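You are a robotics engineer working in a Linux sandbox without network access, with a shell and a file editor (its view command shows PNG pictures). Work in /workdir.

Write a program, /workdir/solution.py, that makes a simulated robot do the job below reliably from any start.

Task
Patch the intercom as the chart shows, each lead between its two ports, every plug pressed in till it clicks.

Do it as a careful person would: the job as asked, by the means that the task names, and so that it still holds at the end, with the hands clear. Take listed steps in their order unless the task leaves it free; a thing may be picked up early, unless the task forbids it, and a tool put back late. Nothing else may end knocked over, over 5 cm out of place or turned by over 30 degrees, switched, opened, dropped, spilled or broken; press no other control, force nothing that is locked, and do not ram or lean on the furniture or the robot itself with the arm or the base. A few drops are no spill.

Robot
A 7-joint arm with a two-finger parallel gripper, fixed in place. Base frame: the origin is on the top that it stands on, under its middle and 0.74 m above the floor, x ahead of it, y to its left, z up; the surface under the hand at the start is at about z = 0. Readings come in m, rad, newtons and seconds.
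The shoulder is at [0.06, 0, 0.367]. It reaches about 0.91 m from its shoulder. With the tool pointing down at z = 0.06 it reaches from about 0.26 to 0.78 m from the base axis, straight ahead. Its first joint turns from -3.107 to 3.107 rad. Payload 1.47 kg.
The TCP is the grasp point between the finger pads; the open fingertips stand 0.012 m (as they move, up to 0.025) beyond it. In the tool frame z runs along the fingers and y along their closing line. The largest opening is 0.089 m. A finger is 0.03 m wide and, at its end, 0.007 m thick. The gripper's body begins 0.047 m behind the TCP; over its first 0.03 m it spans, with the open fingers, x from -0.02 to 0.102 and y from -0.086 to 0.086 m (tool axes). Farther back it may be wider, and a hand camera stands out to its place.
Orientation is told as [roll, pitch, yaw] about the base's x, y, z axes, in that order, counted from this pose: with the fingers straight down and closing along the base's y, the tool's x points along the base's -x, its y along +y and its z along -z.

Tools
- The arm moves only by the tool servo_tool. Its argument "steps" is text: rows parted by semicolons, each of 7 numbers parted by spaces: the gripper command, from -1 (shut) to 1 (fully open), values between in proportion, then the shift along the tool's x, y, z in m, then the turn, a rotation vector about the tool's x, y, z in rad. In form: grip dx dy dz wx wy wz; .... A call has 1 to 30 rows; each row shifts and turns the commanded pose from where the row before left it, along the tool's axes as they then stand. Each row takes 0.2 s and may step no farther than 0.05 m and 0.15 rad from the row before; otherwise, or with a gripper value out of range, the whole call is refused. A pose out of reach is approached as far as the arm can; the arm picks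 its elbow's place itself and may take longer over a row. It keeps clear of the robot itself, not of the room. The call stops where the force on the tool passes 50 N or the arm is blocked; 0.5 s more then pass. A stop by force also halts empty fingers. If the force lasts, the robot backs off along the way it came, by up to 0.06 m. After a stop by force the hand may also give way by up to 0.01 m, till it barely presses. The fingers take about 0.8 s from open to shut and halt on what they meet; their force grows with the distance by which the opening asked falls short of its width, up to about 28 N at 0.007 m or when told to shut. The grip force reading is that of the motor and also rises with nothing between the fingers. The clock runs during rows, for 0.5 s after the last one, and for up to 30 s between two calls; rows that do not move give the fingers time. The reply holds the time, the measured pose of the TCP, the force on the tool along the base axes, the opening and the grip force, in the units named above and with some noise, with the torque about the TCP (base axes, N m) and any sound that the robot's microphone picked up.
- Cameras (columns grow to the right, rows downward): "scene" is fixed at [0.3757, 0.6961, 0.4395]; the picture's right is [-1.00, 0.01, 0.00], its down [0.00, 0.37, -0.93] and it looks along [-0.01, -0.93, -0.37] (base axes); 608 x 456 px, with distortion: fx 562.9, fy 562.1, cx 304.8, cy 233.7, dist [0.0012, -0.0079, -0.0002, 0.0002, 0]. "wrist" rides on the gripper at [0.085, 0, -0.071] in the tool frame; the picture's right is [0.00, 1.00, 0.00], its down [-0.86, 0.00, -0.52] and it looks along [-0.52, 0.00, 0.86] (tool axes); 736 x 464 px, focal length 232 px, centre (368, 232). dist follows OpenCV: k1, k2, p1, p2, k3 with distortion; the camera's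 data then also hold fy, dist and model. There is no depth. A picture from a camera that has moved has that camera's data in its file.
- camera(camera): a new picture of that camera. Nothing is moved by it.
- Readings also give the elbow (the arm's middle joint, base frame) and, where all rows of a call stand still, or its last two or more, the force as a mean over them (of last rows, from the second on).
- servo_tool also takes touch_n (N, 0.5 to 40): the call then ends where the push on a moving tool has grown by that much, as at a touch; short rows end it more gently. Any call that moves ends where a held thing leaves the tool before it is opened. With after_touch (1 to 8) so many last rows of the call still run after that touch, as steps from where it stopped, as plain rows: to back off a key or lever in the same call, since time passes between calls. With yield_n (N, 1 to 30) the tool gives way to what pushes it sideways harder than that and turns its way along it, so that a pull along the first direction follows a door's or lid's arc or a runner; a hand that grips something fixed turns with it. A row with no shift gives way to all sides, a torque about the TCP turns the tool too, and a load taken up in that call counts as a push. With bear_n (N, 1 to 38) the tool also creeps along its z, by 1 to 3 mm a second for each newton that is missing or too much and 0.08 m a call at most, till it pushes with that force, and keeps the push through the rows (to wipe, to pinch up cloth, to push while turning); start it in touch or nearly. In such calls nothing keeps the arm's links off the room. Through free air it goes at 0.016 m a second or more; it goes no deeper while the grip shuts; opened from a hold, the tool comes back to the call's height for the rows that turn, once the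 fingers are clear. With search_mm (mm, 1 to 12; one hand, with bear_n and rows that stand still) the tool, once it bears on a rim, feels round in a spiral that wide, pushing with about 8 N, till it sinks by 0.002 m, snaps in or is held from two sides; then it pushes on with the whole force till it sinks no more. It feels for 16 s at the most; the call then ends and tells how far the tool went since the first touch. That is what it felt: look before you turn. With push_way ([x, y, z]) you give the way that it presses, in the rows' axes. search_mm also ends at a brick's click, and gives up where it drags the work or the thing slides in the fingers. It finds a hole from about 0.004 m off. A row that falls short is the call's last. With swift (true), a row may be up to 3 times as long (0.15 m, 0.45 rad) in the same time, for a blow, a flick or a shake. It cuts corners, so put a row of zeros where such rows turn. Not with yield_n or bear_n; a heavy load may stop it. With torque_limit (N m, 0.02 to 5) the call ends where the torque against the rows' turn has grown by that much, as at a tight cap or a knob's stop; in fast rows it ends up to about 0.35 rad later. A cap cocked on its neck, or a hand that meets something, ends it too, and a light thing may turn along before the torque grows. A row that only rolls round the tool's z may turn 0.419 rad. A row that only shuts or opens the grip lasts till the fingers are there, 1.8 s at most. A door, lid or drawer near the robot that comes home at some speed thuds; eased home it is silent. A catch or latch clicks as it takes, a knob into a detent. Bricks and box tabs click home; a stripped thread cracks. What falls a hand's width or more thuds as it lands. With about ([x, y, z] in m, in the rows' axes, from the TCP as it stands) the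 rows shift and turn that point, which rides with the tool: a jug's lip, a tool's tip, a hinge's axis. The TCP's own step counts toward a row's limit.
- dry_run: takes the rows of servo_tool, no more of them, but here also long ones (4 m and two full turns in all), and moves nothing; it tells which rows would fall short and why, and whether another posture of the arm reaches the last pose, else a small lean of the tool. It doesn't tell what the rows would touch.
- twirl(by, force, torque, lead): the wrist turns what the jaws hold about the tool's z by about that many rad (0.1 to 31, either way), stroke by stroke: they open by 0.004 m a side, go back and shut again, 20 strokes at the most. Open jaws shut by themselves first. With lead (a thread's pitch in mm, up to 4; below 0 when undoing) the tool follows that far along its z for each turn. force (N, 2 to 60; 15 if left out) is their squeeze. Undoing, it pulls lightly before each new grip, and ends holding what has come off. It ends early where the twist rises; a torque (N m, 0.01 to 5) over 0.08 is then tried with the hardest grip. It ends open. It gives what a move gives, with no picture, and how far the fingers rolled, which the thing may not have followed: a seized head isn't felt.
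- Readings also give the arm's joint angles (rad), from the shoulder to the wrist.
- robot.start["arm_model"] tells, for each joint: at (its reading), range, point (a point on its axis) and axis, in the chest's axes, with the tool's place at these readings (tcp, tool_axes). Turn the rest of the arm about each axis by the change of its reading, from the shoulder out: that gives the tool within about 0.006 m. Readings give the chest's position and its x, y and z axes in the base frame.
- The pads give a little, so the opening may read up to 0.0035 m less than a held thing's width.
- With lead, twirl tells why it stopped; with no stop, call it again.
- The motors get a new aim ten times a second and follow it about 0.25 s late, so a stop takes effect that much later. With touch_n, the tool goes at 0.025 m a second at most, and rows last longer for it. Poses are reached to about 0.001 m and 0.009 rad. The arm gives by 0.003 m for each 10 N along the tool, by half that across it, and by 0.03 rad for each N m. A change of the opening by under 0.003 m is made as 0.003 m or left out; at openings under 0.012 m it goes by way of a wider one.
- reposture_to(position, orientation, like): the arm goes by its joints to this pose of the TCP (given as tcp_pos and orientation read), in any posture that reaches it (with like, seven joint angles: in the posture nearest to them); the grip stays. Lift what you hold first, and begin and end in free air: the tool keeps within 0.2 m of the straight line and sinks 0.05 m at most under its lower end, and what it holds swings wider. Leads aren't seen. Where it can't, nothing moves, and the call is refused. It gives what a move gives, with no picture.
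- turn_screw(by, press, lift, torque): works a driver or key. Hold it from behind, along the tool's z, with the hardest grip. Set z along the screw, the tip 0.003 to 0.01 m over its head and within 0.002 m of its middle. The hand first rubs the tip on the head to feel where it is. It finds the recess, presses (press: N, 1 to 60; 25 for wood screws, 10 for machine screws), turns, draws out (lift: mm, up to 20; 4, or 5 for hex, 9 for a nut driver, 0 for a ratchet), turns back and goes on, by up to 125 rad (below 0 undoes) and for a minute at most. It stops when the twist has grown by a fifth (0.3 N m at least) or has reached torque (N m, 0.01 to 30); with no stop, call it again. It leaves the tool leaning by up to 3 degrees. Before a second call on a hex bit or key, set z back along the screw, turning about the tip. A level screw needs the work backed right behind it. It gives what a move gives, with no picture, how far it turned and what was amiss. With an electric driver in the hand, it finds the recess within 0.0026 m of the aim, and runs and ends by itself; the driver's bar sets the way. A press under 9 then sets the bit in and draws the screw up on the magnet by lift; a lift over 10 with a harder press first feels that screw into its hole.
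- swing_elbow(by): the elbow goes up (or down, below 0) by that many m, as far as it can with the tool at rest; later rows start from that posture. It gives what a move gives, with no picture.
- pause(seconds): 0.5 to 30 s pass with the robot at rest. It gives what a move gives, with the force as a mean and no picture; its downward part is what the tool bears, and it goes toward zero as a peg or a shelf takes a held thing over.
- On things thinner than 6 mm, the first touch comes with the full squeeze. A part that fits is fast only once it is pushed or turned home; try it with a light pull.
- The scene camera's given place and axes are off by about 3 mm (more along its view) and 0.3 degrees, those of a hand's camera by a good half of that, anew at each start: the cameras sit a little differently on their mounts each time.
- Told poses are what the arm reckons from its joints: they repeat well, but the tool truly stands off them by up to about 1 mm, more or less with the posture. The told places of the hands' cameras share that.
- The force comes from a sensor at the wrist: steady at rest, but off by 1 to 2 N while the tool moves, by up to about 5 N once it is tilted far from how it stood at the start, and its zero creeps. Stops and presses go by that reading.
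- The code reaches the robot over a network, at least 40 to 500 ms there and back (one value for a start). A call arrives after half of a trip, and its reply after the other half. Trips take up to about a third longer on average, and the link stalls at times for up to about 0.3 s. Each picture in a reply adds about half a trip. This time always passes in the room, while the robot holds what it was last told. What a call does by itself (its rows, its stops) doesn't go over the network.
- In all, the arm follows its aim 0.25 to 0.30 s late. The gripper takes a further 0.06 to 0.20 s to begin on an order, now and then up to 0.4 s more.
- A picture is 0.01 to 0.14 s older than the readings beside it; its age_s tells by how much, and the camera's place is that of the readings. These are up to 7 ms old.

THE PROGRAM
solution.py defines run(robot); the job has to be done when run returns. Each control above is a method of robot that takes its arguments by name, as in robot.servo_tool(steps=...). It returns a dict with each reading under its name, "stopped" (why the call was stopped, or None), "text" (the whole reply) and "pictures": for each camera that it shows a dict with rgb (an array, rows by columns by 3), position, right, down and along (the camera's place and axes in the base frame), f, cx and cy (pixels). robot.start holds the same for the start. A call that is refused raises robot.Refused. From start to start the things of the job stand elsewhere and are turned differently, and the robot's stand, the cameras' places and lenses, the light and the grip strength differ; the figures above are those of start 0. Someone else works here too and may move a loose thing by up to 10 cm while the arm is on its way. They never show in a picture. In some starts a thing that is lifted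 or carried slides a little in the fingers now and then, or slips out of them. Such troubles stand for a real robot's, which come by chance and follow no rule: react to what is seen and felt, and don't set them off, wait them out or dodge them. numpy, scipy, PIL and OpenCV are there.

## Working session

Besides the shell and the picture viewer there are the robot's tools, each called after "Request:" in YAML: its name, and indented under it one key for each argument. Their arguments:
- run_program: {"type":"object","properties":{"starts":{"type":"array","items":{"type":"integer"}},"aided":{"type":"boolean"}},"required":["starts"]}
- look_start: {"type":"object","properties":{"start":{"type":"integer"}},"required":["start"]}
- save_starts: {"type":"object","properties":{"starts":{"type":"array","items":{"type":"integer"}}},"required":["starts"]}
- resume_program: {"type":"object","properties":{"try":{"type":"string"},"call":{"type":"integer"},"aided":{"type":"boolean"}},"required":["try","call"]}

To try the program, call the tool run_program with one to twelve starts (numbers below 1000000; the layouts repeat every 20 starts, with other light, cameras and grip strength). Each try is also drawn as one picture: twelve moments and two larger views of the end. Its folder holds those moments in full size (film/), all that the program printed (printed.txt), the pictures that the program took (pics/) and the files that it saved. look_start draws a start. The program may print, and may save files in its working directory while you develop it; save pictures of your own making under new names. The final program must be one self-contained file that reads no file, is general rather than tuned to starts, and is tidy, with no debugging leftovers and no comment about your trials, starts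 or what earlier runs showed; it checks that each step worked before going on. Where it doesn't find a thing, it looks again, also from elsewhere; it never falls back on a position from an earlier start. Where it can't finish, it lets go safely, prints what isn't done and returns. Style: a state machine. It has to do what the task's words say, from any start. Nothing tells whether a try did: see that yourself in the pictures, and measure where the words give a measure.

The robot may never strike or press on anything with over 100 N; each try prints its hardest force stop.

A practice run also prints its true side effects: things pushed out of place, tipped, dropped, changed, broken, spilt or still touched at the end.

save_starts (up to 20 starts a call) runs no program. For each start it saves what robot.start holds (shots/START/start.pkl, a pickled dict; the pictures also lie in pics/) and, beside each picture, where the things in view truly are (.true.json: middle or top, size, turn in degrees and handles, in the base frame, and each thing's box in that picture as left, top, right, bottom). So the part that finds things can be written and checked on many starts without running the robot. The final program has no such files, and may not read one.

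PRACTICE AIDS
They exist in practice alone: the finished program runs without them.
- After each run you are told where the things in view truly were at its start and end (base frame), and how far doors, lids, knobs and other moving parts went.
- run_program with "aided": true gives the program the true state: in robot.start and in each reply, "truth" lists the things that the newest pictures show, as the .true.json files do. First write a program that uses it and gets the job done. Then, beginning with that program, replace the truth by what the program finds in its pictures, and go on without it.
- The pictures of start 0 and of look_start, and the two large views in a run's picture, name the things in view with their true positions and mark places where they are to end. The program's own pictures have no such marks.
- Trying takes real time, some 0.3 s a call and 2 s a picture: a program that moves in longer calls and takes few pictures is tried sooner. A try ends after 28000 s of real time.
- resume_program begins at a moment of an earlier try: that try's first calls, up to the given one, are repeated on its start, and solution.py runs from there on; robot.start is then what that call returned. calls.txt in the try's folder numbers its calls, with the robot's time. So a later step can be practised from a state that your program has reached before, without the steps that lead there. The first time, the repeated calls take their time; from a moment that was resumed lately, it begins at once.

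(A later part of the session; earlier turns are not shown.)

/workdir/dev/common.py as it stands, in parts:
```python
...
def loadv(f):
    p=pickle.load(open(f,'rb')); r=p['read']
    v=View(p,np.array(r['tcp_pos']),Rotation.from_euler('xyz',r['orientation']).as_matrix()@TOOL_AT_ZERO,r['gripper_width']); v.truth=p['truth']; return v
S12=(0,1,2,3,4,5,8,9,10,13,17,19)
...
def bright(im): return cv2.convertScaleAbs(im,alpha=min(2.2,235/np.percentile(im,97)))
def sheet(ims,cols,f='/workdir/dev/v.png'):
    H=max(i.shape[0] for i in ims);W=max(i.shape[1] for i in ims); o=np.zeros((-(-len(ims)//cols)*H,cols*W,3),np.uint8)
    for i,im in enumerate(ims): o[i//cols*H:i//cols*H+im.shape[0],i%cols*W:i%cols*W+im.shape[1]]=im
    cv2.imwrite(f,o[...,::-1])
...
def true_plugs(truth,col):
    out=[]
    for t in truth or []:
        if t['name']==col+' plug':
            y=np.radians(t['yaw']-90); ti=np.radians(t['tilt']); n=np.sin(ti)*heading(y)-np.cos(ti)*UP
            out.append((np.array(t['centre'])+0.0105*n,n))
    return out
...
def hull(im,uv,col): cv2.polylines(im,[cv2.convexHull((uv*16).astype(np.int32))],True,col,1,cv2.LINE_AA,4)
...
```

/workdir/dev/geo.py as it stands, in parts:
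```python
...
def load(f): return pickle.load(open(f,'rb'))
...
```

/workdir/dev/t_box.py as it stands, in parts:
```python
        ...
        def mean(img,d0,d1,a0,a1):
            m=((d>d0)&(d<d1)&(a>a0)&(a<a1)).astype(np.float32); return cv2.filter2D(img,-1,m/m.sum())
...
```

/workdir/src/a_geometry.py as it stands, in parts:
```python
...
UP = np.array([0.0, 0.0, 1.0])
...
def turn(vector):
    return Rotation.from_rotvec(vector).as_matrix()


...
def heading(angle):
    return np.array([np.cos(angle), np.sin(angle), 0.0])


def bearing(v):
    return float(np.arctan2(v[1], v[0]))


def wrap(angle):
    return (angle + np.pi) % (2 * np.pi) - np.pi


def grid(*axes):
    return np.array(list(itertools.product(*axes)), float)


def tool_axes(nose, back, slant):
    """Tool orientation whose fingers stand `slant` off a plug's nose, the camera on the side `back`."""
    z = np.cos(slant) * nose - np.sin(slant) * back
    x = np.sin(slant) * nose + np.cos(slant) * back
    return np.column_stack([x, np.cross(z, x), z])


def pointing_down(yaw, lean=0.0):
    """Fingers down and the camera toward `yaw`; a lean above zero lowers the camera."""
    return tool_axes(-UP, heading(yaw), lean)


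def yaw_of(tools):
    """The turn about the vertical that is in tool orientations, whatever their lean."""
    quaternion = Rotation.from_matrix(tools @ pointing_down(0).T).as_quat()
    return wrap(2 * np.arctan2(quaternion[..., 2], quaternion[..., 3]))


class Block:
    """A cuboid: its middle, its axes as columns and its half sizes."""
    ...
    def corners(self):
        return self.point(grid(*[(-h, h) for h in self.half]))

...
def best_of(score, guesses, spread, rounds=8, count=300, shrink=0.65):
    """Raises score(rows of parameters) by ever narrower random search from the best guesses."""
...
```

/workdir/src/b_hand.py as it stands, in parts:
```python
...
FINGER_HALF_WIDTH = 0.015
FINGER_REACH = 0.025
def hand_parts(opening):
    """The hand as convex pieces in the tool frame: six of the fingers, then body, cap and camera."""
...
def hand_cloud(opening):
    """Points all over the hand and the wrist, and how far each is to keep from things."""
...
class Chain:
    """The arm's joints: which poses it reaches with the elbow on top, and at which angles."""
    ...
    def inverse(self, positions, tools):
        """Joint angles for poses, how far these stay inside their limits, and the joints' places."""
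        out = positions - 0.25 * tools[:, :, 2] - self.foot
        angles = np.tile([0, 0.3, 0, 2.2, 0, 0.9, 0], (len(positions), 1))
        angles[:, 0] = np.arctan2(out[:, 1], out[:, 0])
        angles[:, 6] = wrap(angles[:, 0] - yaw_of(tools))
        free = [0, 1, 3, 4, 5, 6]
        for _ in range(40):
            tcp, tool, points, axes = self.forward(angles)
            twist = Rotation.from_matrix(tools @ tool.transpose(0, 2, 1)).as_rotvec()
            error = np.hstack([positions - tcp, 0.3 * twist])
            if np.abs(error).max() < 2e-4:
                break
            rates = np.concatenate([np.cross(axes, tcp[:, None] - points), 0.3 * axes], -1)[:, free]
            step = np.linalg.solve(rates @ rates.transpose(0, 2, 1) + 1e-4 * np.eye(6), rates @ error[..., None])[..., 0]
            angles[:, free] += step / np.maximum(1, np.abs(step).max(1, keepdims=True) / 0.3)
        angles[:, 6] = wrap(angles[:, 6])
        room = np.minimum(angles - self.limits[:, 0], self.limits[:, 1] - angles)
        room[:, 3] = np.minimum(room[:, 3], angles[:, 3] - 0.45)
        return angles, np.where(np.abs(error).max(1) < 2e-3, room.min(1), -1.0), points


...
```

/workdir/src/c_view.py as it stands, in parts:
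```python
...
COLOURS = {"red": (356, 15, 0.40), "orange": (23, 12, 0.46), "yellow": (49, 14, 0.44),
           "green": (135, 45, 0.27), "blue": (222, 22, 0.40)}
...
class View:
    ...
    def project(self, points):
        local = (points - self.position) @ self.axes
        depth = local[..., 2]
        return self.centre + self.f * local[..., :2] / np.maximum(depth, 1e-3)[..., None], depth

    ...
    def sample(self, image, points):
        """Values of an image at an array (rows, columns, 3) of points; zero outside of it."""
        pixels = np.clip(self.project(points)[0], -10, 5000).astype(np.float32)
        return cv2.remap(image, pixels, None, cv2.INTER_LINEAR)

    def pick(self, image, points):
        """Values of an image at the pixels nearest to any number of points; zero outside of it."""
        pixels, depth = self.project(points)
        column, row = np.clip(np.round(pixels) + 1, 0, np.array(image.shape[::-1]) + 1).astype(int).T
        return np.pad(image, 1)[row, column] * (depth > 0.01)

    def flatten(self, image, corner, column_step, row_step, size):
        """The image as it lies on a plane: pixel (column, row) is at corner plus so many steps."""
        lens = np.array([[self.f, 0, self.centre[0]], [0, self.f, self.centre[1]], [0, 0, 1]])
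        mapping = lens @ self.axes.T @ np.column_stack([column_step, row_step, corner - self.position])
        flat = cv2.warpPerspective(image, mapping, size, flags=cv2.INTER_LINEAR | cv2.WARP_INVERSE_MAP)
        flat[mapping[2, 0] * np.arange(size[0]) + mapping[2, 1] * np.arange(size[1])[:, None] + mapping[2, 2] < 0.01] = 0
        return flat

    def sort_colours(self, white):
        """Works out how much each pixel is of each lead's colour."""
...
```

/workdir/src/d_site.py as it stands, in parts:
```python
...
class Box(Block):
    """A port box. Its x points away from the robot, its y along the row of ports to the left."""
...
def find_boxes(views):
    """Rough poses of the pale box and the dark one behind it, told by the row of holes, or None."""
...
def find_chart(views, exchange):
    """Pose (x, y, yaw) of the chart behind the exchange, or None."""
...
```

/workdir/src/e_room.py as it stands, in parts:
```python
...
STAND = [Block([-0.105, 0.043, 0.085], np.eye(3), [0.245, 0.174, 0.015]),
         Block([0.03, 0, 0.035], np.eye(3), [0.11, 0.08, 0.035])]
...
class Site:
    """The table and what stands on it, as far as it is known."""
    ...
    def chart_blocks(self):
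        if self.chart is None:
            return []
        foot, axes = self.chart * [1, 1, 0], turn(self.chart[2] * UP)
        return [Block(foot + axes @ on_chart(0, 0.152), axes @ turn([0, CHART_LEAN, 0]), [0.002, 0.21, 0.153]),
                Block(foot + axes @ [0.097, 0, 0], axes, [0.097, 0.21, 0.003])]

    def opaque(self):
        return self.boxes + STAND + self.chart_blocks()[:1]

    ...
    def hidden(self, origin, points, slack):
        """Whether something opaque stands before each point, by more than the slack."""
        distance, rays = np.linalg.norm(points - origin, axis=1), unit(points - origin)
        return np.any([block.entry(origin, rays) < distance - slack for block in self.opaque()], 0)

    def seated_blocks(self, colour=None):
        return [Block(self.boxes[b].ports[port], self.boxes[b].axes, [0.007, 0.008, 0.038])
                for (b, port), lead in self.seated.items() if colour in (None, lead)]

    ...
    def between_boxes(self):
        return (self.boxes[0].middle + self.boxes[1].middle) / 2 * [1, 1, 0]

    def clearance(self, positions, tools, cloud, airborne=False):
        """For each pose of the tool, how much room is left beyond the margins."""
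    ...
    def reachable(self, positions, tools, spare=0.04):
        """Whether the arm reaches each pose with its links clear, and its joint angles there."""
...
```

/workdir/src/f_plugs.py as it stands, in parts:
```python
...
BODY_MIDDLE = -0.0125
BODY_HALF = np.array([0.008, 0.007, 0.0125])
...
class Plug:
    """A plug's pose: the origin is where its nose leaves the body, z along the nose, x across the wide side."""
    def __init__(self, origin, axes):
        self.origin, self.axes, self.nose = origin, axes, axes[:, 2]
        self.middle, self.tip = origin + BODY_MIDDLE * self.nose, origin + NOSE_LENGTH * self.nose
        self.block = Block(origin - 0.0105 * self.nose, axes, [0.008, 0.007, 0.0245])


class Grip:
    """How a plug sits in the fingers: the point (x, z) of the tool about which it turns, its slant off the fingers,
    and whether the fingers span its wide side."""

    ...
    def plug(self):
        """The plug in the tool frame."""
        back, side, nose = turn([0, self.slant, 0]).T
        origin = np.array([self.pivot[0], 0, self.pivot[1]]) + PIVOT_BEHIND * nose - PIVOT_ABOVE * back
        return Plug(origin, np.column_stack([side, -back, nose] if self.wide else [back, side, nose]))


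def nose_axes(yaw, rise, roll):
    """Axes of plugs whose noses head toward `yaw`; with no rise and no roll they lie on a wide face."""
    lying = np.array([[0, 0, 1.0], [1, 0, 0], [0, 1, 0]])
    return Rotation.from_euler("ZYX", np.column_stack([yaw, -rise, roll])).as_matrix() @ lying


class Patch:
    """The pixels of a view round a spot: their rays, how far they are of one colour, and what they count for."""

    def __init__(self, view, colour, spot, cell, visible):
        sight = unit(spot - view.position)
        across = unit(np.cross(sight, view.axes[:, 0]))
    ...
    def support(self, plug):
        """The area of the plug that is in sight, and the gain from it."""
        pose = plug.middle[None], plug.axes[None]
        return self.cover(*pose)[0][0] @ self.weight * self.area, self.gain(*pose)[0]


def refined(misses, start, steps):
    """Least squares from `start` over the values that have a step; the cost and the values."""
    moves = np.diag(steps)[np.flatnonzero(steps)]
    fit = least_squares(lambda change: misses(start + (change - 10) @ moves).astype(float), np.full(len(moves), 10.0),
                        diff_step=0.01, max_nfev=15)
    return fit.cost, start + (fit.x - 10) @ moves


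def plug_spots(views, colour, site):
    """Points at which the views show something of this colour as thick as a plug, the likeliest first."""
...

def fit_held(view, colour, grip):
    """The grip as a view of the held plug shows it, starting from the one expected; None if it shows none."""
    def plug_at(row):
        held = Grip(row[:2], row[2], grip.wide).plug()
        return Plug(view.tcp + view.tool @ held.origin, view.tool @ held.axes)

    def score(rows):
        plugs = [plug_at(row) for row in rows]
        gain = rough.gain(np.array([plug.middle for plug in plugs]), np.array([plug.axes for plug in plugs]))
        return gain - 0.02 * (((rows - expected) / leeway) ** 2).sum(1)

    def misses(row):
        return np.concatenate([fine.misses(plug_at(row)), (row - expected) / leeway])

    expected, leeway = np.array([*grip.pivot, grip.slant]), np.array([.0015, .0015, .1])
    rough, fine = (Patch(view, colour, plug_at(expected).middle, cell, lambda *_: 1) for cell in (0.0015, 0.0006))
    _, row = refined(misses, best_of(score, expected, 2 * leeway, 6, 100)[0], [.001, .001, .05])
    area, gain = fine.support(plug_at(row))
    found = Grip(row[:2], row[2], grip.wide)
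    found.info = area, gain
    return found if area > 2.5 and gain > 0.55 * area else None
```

```bash
cd /workdir; python3 - <<'E'
p='/workdir/src/f_plugs.py'; s=open(p).read()
i=s.index('def fit_held(')
s=s[:i]+'''def fit_held(view, colour, grip):
    """The grip as a view of the held plug shows it, starting from the one expected; None if it shows none."""
    def plug_at(row):
        return Grip(row[:2], row[2], grip.wide).plug().carried(view.tcp, view.tool)

    def score(rows):
        plugs = [plug_at(row) for row in rows]
        gain = rough.gain(np.array([plug.middle for plug in plugs]), np.array([plug.axes for plug in plugs]))
        return gain - 0.01 * (((rows - expected) / leeway) ** 2).sum(1)

    def misses(row):
        return np.concatenate([fine.misses(plug_at(row)), (row - expected) / leeway])

    expected, leeway = np.array([*grip.pivot, grip.slant]), np.array([.0015, .0015, .1])
    rough, fine = (Patch(view, colour, plug_at(expected).middle, cell, lambda *_: 1) for cell in (0.0015, 0.0006))
    _, row = refined(misses, best_of(score, expected, 2 * leeway, 6, 100)[0], [.001, .001, .05])
    if abs(row[2] - grip.slant) < 0.3:
        _, row = refined(misses, np.array([*row[:2], grip.slant]), [.001, .001, 0])
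    area, gain = fine.support(plug_at(row))
    found = Grip(row[:2], row[2], grip.wide)
    found.info = area, gain
    return found if area > 2.5 and gain > 0.35 * area else None


def shift_seen(views, colour, plug, site, ways):
    """How far along the given ways the views show the plug from where it should be; None if it is not there."""
    def visible(view, points):
        return view.pick(view.clear, points) * ~site.hidden(view.position, points, 0.012)

    def moved(amounts):
        return Plug(plug.origin + amounts @ ways, plug.axes)

    patches = [Patch(view, colour, plug.middle, 0.0009, visible) for view in views]
    _, amounts = refined(lambda row: np.concatenate([patch.misses(moved(row)) for patch in patches] + [row / 0.003]),
                         np.zeros(len(ways)), [0.001] * len(ways))
    area, gain = np.sum([patch.support(moved(amounts)) for patch in patches], 0)
    return amounts if gain >= 0.4 * area else None


def clutter(views, site, around, reach, top):
    """By colour, the points round a place that the views agree to be part of a lead."""
    steps = np.arange(-reach, reach, 0.003)
    points = around * [1, 1, 0] + grid(steps, steps, np.arange(0.002, top, 0.003))
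    for view in views:
        empty = view.pick(view.clear * (cv2.dilate(view.coloured, np.ones((3, 3))) < 0.45), points) > 0
        empty[empty] = ~site.hidden(view.position, points[empty], 0.002)
        points = points[~empty]
    points = points[np.all([block.distance(points) > 0 for block in site.opaque()], 0) &
                    np.all([block.distance(points) > 0.008 for block in site.chart_blocks()[:1]], 0)]
    seen = [view.pick(view.clear, points) * ~site.hidden(view.position, points, 0.002) for view in views]
    votes = np.array([sum(known * (view.pick(cv2.dilate(view.colour[name], np.ones((3, 3))), points) > 0.45)
                          for view, known in zip(views, seen)) for name in COLOURS])
    enough = votes.max(0) >= np.maximum(2, sum(seen) - 1)
    return {name: points[enough & (votes.argmax(0) == index)] for index, name in enumerate(COLOURS)}


def busy(views, site, points, width):
    """How much of any lead shows round each point in the latest view that sees it; one half where none does."""
    found = np.full(len(points), 0.5)
    for view in views:
        distance = cv2.distanceTransform(np.uint8(view.coloured < 0.5), cv2.DIST_L2, 3)
        seen = (view.pick(view.clear, points) > 0) & ~site.hidden(view.position, points, 0.004)
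        apart = view.pick(distance, points) * view.project(points)[1] / view.f
        found[seen] = np.clip(1 - apart / width, 0, 1)[seen]
    return found


'''
s=s.replace('''[0.008, 0.007, 0.0245])
''','''[0.008, 0.007, 0.0245])

    def carried(self, position, axes):
        """The plug that is at this pose in a tool frame."""
        return Plug(position + axes @ self.origin, axes @ self.axes)
''')
s=s.replace('''        return Plug(origin, np.column_stack([side, -back, nose] if self.wide else [back, side, nose]))
''','''        return Plug(origin, np.column_stack([side, -back, nose] if self.wide else [back, side, nose]))

    def at(self, slant):
        return Grip(self.pivot, slant, self.wide)

    def lip(self):
        """The edge of the nose's tip on the camera's side, in the tool frame."""
        return self.plug().tip + (0.004 if self.wide else 0.0058) * turn([0, self.slant, 0])[:, 0]

    def cloud(self):
        """The hand's points and margins together with the plug's."""
        points, margins = hand_cloud(0.016)
        return np.vstack([points, self.plug().block.corners()]), np.append(margins, np.zeros(8))
''')
open(p,'w').write(s)

p='/workdir/src/b_hand.py'; s=open(p).read()
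s=s.replace("        room[:, 3] = np.minimum(room[:, 3], angles[:, 3] - 0.45)\n","        room[:, 1] = np.minimum(room[:, 1], angles[:, 1] + 0.75)\n        room[:, 3] = np.minimum(room[:, 3], angles[:, 3] - 0.55)\n")
open(p,'w').write(s)
E
cat > src/g_plans.py <<'E'
# -------------------------------------------------------------------------------------------- plans

GRIP_PIVOT = (-0.010, 0.017)
SEATED_GAP = 0.0015
TETHER = 0.27
UPRIGHT_SLANTS = (0.04, 0.1, 0.16, 0.22, 0.28, 0.34)
WALL_BITE = 0.009


class Grasp:
    """A way to take hold: the tool's pose, the opening on the way there and, for a plug, the grip to expect."""

    def __init__(self, position, axes, opening, grip=None, plug=None):
        self.pose, self.opening, self.grip, self.plug = (position, axes), opening, grip, plug
        self.near = position - 0.035 * axes[:, 2], axes
        self.hover = self.near[0] + 0.03 * UP, axes


def feasible(site, grasps, spare=0.06):
    """Whether the hand can come down to each grasp and rise from it again."""
    positions, tools = (np.array(part) for part in zip(*(grasp.pose for grasp in grasps)))
    good = np.ones(len(grasps), bool)
    for opening in {grasp.opening for grasp in grasps}:
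        for back, up in ((0, 0), (0.015, 0), (0.035, 0), (0.035, 0.03), (0.035, 0.08), (0, 0.04), (0, 0.09)):
            rows = np.flatnonzero(good & [grasp.opening == opening for grasp in grasps])
            if len(rows):
                good[rows] = site.clearance(positions[rows] - back * tools[rows, :, 2] + up * UP, tools[rows], hand_cloud(opening)) >= 0
    for back, up in ((0, 0), (0.035, 0.03), (0.035, 0.09)):
        if good.any():
            good[good] = site.reachable(positions[good] - back * tools[good, :, 2] + up * UP, tools[good], spare)[0]
    return good


def in_the_way(grasp, own, others):
    """How many points of the leads would be under a finger or caught between the two."""
    count = 0
    for points, free in ((own, 0.007), (others, 0)):
        x, y, z = ((points - grasp.pose[0]) @ grasp.pose[1]).T
        count += np.sum((np.abs(x) < FINGER_HALF_WIDTH + 0.001) & (z < FINGER_REACH + 0.001) & (z > -0.04)
                        & (np.abs(y) < grasp.opening / 2 + 0.008) & (np.abs(y) >= free))
    return count


def split(found, colour, plug=None):
    """The points of a lead, without those of the plug, and the points of all other leads."""
    others = np.vstack([points for name, points in found.items() if name != colour])
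    if plug is None:
        return found[colour], others
    return found[colour][plug.block.distance(found[colour]) > 0.005], others[plug.block.distance(others) > 0.001]


def slanted_grasp(plug, face, slant, opening):
    """The grasp from behind a plug with the camera over one of its four faces."""
    back = plug.axes[:, 1 - face % 2] * (1 if face < 2 else -1)
    grip, axes = Grip(GRIP_PIVOT, slant, face % 2 == 0), tool_axes(plug.nose, back, slant)
    return Grasp(plug.origin - axes @ grip.plug().origin, axes, opening, grip, plug)


def plug_grasps(site, plug, own, others):
    """Grasps after which the plug can be stood up, each with its cost."""
    slants = [0.55, 0.7, 0.85, 1.0, 1.13] + [0.04, 0.2] * bool(plug.nose[2] < -0.9)
    options = [slanted_grasp(plug, face, slant, opening) for face in range(4) for slant in slants for opening in (0.03, 0.024)]
    options = [grasp for grasp in options if grasp.pose[1][2, 2] < -0.45 and abs(grasp.pose[1][2, 1]) < 0.75]
    for grasp in options:
        position, axes = grasp.pose
        sunk = -(position + hand_parts(grasp.opening)[0] * [[[1, 1, 1]], [[1, -1, 1]]] @ axes.T)[..., 2].min()
        grasp.__init__(position + np.clip(sunk + 0.0005, 0, 0.004) * UP, axes, grasp.opening, grasp.grip, plug)
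    return [(abs(grasp.grip.slant - 0.75) + 4 * max(grasp.grip.slant - 0.9, 0) + abs(grasp.pose[1][2, 1])
             + 0.3 * (not grasp.grip.wide) + 0.25 * (grasp.opening < 0.03) + 0.12 * in_the_way(grasp, own, others), grasp)
            for grasp in itertools.compress(options, feasible(site, options) if options else [])]


def pinches(site, point, along, depth, openings):
    """Grasps from above across something long, with the fingertips `depth` under a point of it if there is room."""
    ground = max([0] + [box.height for box in site.boxes if box.distance(point * [1, 1, 0] + box.height * UP) < 0.004])
    for yaw, lean, opening in itertools.product(bearing(along) + np.array([0, np.pi]), (0, -0.3, 0.3, -0.55, 0.55), openings):
        axes = pointing_down(yaw, lean)
        corner = axes @ [np.sign(lean) * (FINGER_HALF_WIDTH - 0.005), 0, FINGER_REACH]
        low = max(point[2] - depth, ground + 0.0006) + 0.005 * abs(np.sin(lean))
        yield Grasp(np.array([*point[:2], low]) - corner, axes, opening)


def shifting_grasps(site, colour, plug, found):
    """Grasps on a plug, or else on its cable, that serve to move it; each with its cost."""
    own, others = split(found, colour, plug)
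    options = []
    if plug is not None and abs(plug.nose[2]) < 0.9:
        for grasp in pinches(site, plug.middle, plug.nose, 0.006, (0.03, 0.024)):
            grasp.plug = plug
            options.append((0.25 * (grasp.opening < 0.03), grasp))
    cable = own[np.all([block.distance(own) > 0.05 for block in site.seated_blocks(colour)] + [own[:, 2] > 0], 0)]
    for point in cable[np.unique(np.round(cable / 0.012), axis=0, return_index=True)[1]]:
        piece = own[np.linalg.norm(own - point, axis=1) < 0.011]
        spread, ways = np.linalg.eigh(np.cov(piece.T)) if len(piece) > 5 else (np.ones(3), np.eye(3))
        if spread[2] > 2.5 * spread[1] and abs(ways[2, 2]) < 0.7:
            apart = np.linalg.norm(point - plug.origin + 0.05 * plug.nose) if plug else 0
            options += [(1 + 12 * apart, grasp) for grasp in pinches(site, piece.mean(0), ways[:, 2], 0.007, [0.018])]
    options = sorted([(cost + 1 + grasp.pose[1][2, 2] + 0.12 * in_the_way(grasp, own, others), grasp) for cost, grasp in options],
                     key=lambda option: option[0])[:200]
    return list(itertools.compress(options, feasible(site, [grasp for _, grasp in options]))) if options else []


def resting_places(site, views, start, nose, port, anchor):
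    """Plugs as they could lie on open table and be easy to grasp, the nearest to the present pose first."""
    polar = grid(np.arange(0.2, 0.6, 0.04), np.arange(-2.0, 2.0, 0.1))
    spots = site.chain.foot + polar[:, :1] * np.array([heading(angle) for angle in polar[:, 1]]) + BODY_HALF[1] * UP
    solid = site.boxes + STAND + site.chart_blocks() + [Block(site.between_boxes(), site.boxes[0].axes, [0.1, 0.135, 1])]
    kept = np.all([block.distance(spots * [1, 1, 0] + min(block.middle[2], 0.1) * UP) > 0.055 for block in solid], 0)
    kept &= np.linalg.norm(spots - (port if anchor is None else anchor), axis=1) < (0.45 if anchor is None else TETHER)
    spots, options = spots[kept], []
    for spot, crowded in zip(spots, busy(views, site, spots, 0.04)):
        natural = nose if anchor is None else spot - anchor
        for yaw in np.radians(np.arange(0, 360, 30)):
            options.append((np.linalg.norm(spot - start) + 0.5 * np.linalg.norm(spot - port) + 0.15 * crowded
                            + 0.07 * abs(wrap(yaw - bearing(natural))), spot, yaw))
    options.sort(key=lambda option: option[0])
    for first in range(0, min(len(options), 600), 30):
        chunk = options[first:first + 30]
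        plugs = [Plug(spot - BODY_MIDDLE * axes[:, 2], axes) for _, spot, yaw in chunk
                 for axes in nose_axes(yaw + np.array([0, -0.4, 0.4]), np.zeros(3), np.zeros(3))]
        good = feasible(site, [slanted_grasp(plug, 0, 0.85, 0.03) for plug in plugs], 0.15).reshape(-1, 3).all(1)
        yield from itertools.compress(plugs[::3], good)


def seated_plug(site, key):
    box = site.boxes[key[0]]
    return Plug(box.ports[key[1]] + SEATED_GAP * UP, np.column_stack([box.axes[:, 1], box.axes[:, 0], -UP]))


def seating_pose(site, key, grip, yaw):
    """The tool's pose at which the held plug is home in a port."""
    axes = pointing_down(yaw, grip.slant)
    return seated_plug(site, key).origin - axes @ grip.plug().origin, axes


def seatings(site, key, grip, slants=UPRIGHT_SLANTS):
    """The (slant, yaw) at which the hand can bring a plug home in a port, the most upright first."""
    yaws = site.boxes[key[0]].pose[2] + np.array([0, np.pi]) + (0 if grip.wide else np.pi / 2)
    options = list(itertools.product(slants, yaws))
    positions, tools = (np.array(part) for part in zip(*(seating_pose(site, key, grip.at(slant), yaw) for slant, yaw in options)))
    good = np.all([site.clearance(positions + up * UP, tools, hand_cloud(0.024)) >= 0 for up in (0, 0.03, 0.07)], 0)
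    for up in (-0.006, 0.04, 0.12):
        good &= site.reachable(positions + up * UP, tools, 0.03)[0]
    return list(itertools.compress(options, good))


def hindrances(site, key):
    """The ports whose plugs would leave the hand no way to this one."""
    grip, before, found = Grip(GRIP_PIVOT, 0, True), site.seated, set()
    for other in itertools.product([1 - key[0]], range(max(key[1] - 1, 0), min(key[1] + 2, 5))):
        site.seated = {other: None}
        if len(seatings(site, key, grip)) < 2:
            found.add(other)
    site.seated = before
    return found


class Pivot:
    """A place on a box's wall against which the hand turns the plug in its fingers."""

    def __init__(self, spot, inward, lean):
        self.spot, self.inward, self.axes = spot, inward, pointing_down(bearing(inward), lean)

    def pose(self, grip, press):
        """The tool's pose with the nose's lip `press` beyond the wall."""
        return self.spot + press * self.inward - self.axes @ grip.lip(), self.axes

    def slant_felt(self, grip, position, axes):
        """The plug's slant, if its lip touches the wall with the tool at this pose."""
        slants = np.linspace(-0.4, 1.4, 91)
        beyond = [(position + axes @ grip.at(slant).lip() - self.spot) @ self.inward for slant in slants]
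        return float(np.interp(0, beyond, slants))


def pivots(site, views, grip, goal, start, port, anchor):
    """Places at which the plug can be turned to the goal slant, the handiest first."""
    options = []
    for box in site.boxes:
        for axis, side, lean in itertools.product((0, 1), (-1, 1), {0, max(goal - 0.04, 0)}):
            outward, reach = side * box.axes[:, axis], box.half[1 - axis] - 0.013
            for along in np.linspace(-reach, reach, 2 * int(reach / 0.015) + 1):
                spot = box.middle + box.half[axis] * outward + along * box.axes[:, 1 - axis] + (box.half[2] - WALL_BITE) * UP
                inner = axis == 0 and outward @ (site.between_boxes() - box.middle) > 0
                options.append((0.25 * inner + 0.08 * (axis == 0) + np.linalg.norm(spot - port) + np.linalg.norm(spot - start[0])
                                + 0.03 * abs(wrap(bearing(-outward) - yaw_of(start[1]))) - 0.1 * lean, Pivot(spot, -outward, lean)))
    if anchor is not None:
        options = [option for option in options if np.linalg.norm(option[1].spot - anchor) < TETHER - 0.03]
    edges = np.array([place.spot + (WALL_BITE + 0.001) * UP for _, place in options])
    order = np.argsort([cost for cost, _ in options] + 0.25 * busy(views, site, edges, 0.02))
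    for chunk in np.array_split(order, 1 + len(order) // 15):
        places = [options[index][1] for index in chunk]
        tools, good = np.array([place.axes for place in places]), np.ones(len(places), bool)
        for slant, press, up in ((grip.slant, -0.01, 0), (grip.slant, -0.01, 0.05), (grip.slant, -0.01, 0.11),
                                 ((grip.slant + goal) / 2, 0.003, 0), (goal, 0.004, 0), (goal, -0.008, 0.05)):
            positions = np.array([place.pose(grip.at(slant), press)[0] for place in places]) + up * UP
            good &= site.clearance(positions, tools, grip.at(slant).cloud() if press < 0 else hand_cloud(0.016)) >= 0
            good &= site.reachable(positions, tools, 0.06)[0]
        yield from itertools.compress(places, good)


E
cd dev; ls ../shots; python3 -c "
import json;t=json.load(open('/workdir/shots/0/pics/000_scene.true.json')) ; print(t if isinstance(t,dict) else t[:20])" | cut -c1-1500; python3 - <<'E'
import pickle
T={}
for f in range(4):
    for t in pickle.load(open(f'/workdir/runs/011_start9/o{f}.pkl','rb'))['truth']: 
        if 'plug' not in t['name'] and 'lead' not in t['name']: T[t['name']]=t
for t in T.values(): print(t)
E
```

```text
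0
1
10
11
12
13
14
15
16
17
18
19
2
3
4
5
6
7
8
9
{'time_s': 0.0, 'things': [{'name': 'red patch lead', 'centre': [0.39, 0.085, 0.003], 'corners': [[0.311, 0.138, 0.007], [0.296, 0.099, 0.007], [0.453, 0.041, 0.002], [0.463, 0.073, 0.002]], 'top_z': 0.007, 'box': [230, 352, 360, 397]}, {'name': 'red plug', 'centre': [0.29, 0.147, 0.007], 'size': [0.016, 0.014, 0.049], 'yaw': -111.0, 'tilt': 90, 'foot_top_z': [0.0, 0.014], 'box': [350, 389, 392, 410]}, {'name': 'red plug', 'centre': [0.275, 0.107, 0.007], 'size': [0.016, 0.014, 0.049], 'yaw': -111.0, 'tilt': 90, 'foot_top_z': [0.0, 0.014], 'box': [359, 370, 399, 389]}, {'name': 'blue patch lead', 'centre': [0.176, -0.455, 0.004], 'corners': [[0.097, -0.405, 0.008], [0.216, -0.52, 0.002], [0.241, -0.501, 0.002], [0.128, -0.372, 0.007]], 'top_z': 0.009, 'box': [358, 214, 429, 237]}, {'name': 'blue plug', 'centre': [0.113, -0.355, 0.007], 'size': [0.016, 0.014, 0.049], 'yaw': -136.0, 'tilt': 90, 'foot_top_z': [0.0, 0.014], 'box': [417, 235, 440, 245]}, {'name': 'blue plug', 'centre': [0.082, -0.387, 0.007], 'size': [0.016, 0.014, 0.049], 'yaw': -140.0, 'tilt': 88, 'foot_top_z': [0.0, 0.015], 'box': [429, 228, 451, 239]}, {'name': 'yellow patch lead', 'centre': [0.501, -0.109, 0.003], 'corners': [[0.445, -0.077, 0.007], [0.46, -0.173, 0.003], [0.566, -0.085, 0.002], [0.542, -0.049, 0.003]], 'top_z': 0.007, 'box': [174, 282, 262, 323]}, {'name': 'yellow plug', 'centre': [0.466, -0.034, 0.007], 'size': [0.016, 0.014, 0.049], 'yaw': -144.0, 'tilt': 90, 'foot_top_z': [0.0, 0.014], 'b
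{'name': 'patch chart', 'centre': [0.521, -0.177, 0.133], 'size': [0.42, 0.193, 0.265], 'yaw': -80.0, 'tilt': 0, 'foot_top_z': [0.0, 0.265]}
```

```bash
cd /workdir/dev; cat > t_plan.py <<'E'
from common import *
cache='sites.pkl'
C=pickle.load(open(cache,'rb')) if os.path.exists(cache) else {}
for s in S12:
    V=[loadv(f'../runs/011_start{s}/o{i}.pkl') for i in range(4)]
    site=Site(Chain(pickle.load(open(f'../shots/{s}/start.pkl','rb'))))
    if s not in C:
        site.boxes=find_boxes(V); room=site.boxes[0]
        P=room.point(grid([.012,.02],np.linspace(-.12,.12,20),[.015]))
        white=np.median(np.vstack([v.sample(v.rgb,P[None])[0][v.sample(v.clear,P[None])[0]>.99] for v in V]),0)
        for v in V: v.sort_colours(white)
        C[s]=([b.pose for b in site.boxes],white,find_chart(V,site.boxes[1])); pickle.dump(C,open(cache,'wb'))
    site.boxes=[Box(p,n) for p,n in zip(C[s][0],('room','exchange'))]; site.chart=C[s][2]
    for v in V: v.sort_colours(C[s][1])
    t=time.time(); g=Grip(GRIP_PIVOT,0,True)
    print(s,site.boxes[0].pose.round(2),'seat',[ (lambda o:(o[0][0] if o else None))(seatings(site,(b,i),g)) for b in (0,1) for i in range(5)],{i:[k[1] for k in h] for i in range(5) if (h:=hindrances(site,(0,i)))},round(time.time()-t,1))
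    E=np.zeros((0,3)); out=[]
    for col in COLOURS:
        T={tuple(o.round(3)):(o,n) for v in V for o,n in true_plugs(v.truth,col)}
        sp=plug_spots(V,col,site); r=[]
        for o,n in list(T.values())[:2]:
            p=Plug(o,nose_axes(np.array([bearing(n)]),np.zeros(1),np.zeros(1))[0]); p=Plug(p.origin*[1,1,0]+.007*UP,p.axes)
            G=plug_grasps(site,p,E,E)
            r.append(f"{min(G,key=lambda g:g[0])[1].grip.slant}" if G else 'X' if shifting_grasps(site,col,p,{c:E for c in COLOURS}) else 'XXX')
        out.append(col[0]+':'+'/'.join(r)+'(%s)'%(round(1000*min(np.linalg.norm(sp[0]-(o-.0125*n)) for o,n in T.values())) if sp and T else '-'))
    print('     ',*out,round(time.time()-t,1))
E
python3 t_plan.py
```

```text
0 [ 0.21 -0.14 -0.79] seat [0.04, 0.04, 0.04, 0.04, 0.04, 0.04, 0.04, 0.04, 0.04, 0.04] {} 0.9
      r:0.85/X(5) o:0.85/0.85(2) y:1.0/1.0(4) g:0.7(9) b:0.7/0.7(12) 1.4
1 [ 0.25  0.26 -0.01] seat [0.04, 0.04, 0.04, 0.04, 0.04, 0.04, 0.04, 0.04, 0.04, 0.04] {} 0.7
      r:0.7/0.7(5) o:1.0/0.85(16) y:1.13/1.0(6) g:0.85/0.85(8) b:XXX/XXX(8) 1.2
2 [ 0.28 -0.07 -0.79] seat [0.04, 0.04, 0.04, 0.04, 0.04, 0.04, 0.04, 0.04, 0.04, 0.04] {} 0.9
      r:0.7/0.7(9) o:1.13/1.0(10) y:X/X(5) g:0.7/0.7(10) b:X/X(3) 1.5
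3 [ 0.25 -0.15  0.02] seat [0.1, 0.04, 0.04, 0.04, 0.04, 0.04, 0.04, 0.04, 0.04, 0.04] {} 0.7
      r:X/X(5) o:0.7/1.13(4) y:X/XXX(3) g:0.7/0.85(2) b:1.13/0.85(5) 1.2
4 [ 0.25 -0.2  -0.01] seat [0.04, 0.04, 0.04, 0.04, 0.04, 0.04, 0.04, 0.04, 0.04, 0.04] {} 0.7
      r:0.7/1.0(4) o:0.7/0.7(3) y:X/X(4) g:0.85/0.85(3) b:1.0/0.7(3) 1.3
5 [0.25 0.15 0.01] seat [0.04, 0.04, 0.04, 0.04, 0.04, 0.04, 0.04, 0.04, 0.04, 0.04] {} 0.8
      r:0.7/0.7(6) o:0.7/0.7(12) y:0.85/0.85(5) g:X/0.85(5) b:X/X(4) 1.5
8 [ 0.43 -0.07  0.77] seat [0.04, 0.04, 0.04, 0.04, 0.04, 0.04, 0.04, 0.04, 0.04, 0.04] {} 0.6
      r:XXX/X(7) o:X/X(10) y:X/X(4) g:0.85/1.0(3) b:0.85/0.85(2) 1.2
9 [ 0.2 -0.1 -0. ] seat [0.28, 0.28, 0.22, 0.04, 0.04, None, 0.04, 0.04, 0.04, 0.04] {0: [0], 1: [1], 2: [2]} 1.2
      r:0.7/1.13(1) o:0.7/0.7(12) y:X/X(8) g:0.7/0.7(6) b:X/0.85(2) 1.8
10 [ 0.25 -0.05  0.  ] seat [0.1, 0.1, 0.1, 0.04, 0.04, 0.04, 0.04, 0.04, 0.04, 0.04] {} 1.0
      r:0.85/XXX(4) o:0.7/0.7(7) y:X/X(1) g:0.7/0.7(4) b:XXX/1.0(6) 1.5
13 [ 0.15 -0.3   0.  ] seat [0.04, 0.04, 0.04, 0.04, 0.04, 0.04, 0.04, 0.04, 0.04, 0.04] {} 0.6
      r:X/X(4) o:X/X(4) y:1.13/X(7) g:0.7/0.7(5) b:0.85/0.7(3) 1.4
17 [0.2  0.1  0.01] seat [0.04, 0.04, 0.22, 0.28, 0.28, 0.04, 0.04, 0.04, 0.04, 0.04] {2: [2], 3: [3], 4: [4]} 1.1
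      r:0.7/0.85(4) o:0.7/0.7(7) y:X/XXX(7) g:0.7/0.7(7) b:X/0.85(5) 1.6
19 [ 0.43 -0.07  0.77] seat [0.04, 0.04, 0.04, 0.04, 0.04, 0.04, 0.04, 0.04, 0.04, 0.04] {} 0.6
      r:X/XXX(4) o:X/X(5) y:X/X(0) g:0.85/X(7) b:0.85/0.7(3) 1.2
```

```bash
cd /workdir/dev; cat > t_map.py <<'E'
from common import *
C=pickle.load(open('sites.pkl','rb')); ims=[]
for s in map(int,sys.argv[1:]):
    V=[loadv(f'../runs/011_start{s}/o{i}.pkl') for i in range(4)]
    site=Site(Chain(pickle.load(open(f'../shots/{s}/start.pkl','rb'))))
    site.boxes=[Box(p,n) for p,n in zip(C[s][0],('room','exchange'))]; site.chart=C[s][2]
    m=site.between_boxes(); c=0.0016; cor=m+[.3,.4,.005]; size=(500,375)
    pl=(cor,-c*heading(np.pi/2),-c*heading(0),size)
    W=np.array([v.flatten(v.clear,*pl)/(0.01+np.linalg.norm((cor-c*np.stack([*np.mgrid[:375,:500],np.zeros((375,500))],-1))-v.position,axis=-1))**8 for v in V]); k=W.argmax(0)
    im=bright(np.take_along_axis(np.array([v.flatten(v.rgb,*pl) for v in V]),k[None,...,None],0)[0])
    pr=lambda P:((cor-P)/c)[:,[1,0]]
    for b in site.boxes+site.chart_blocks()+STAND: hull(im,pr(b.corners()),(255,0,255))
    cv2.putText(im,str(s),(3,20),0,.7,(255,0,0),2); ims.append(im)
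    if s==9:
        print(site.chart, site.boxes[1].pose); g=Grip(GRIP_PIVOT,0.04,True)
        for yaw in (0,np.pi):
            p,A=seating_pose(site,(1,0),g,yaw+site.boxes[1].pose[2]); print([site.clearance((p+u*UP)[None],A[None],hand_cloud(.024)) for u in (0,.03)],[site.reachable((p+u*UP)[None],A[None],.03) for u in (0,.12)])
sheet(ims,3)
E
python3 t_map.py 1 2 3 4 8 9 10 13 17
```

```text
[ 0.427 -0.191  0.173] [ 0.34  -0.1   -0.001]
[array([-0.001]), array([0.014])] [(array([ True]), array([[0.   , 0.064, 0.   , 2.838, 0.   , 0.279, 0.001]])), (array([ True]), array([[ 0.   , -0.393,  0.   ,  2.779,  0.   ,  0.796,  0.001]]))]
[array([0.01]), array([0.04])] [(array([False]), array([[-0.   , -0.016,  0.   ,  2.993, -0.   ,  0.125, -3.14 ]])), (array([False]), array([[ 0.   , -0.586,  0.   ,  2.932, -0.   ,  0.755, -3.14 ]]))]
```

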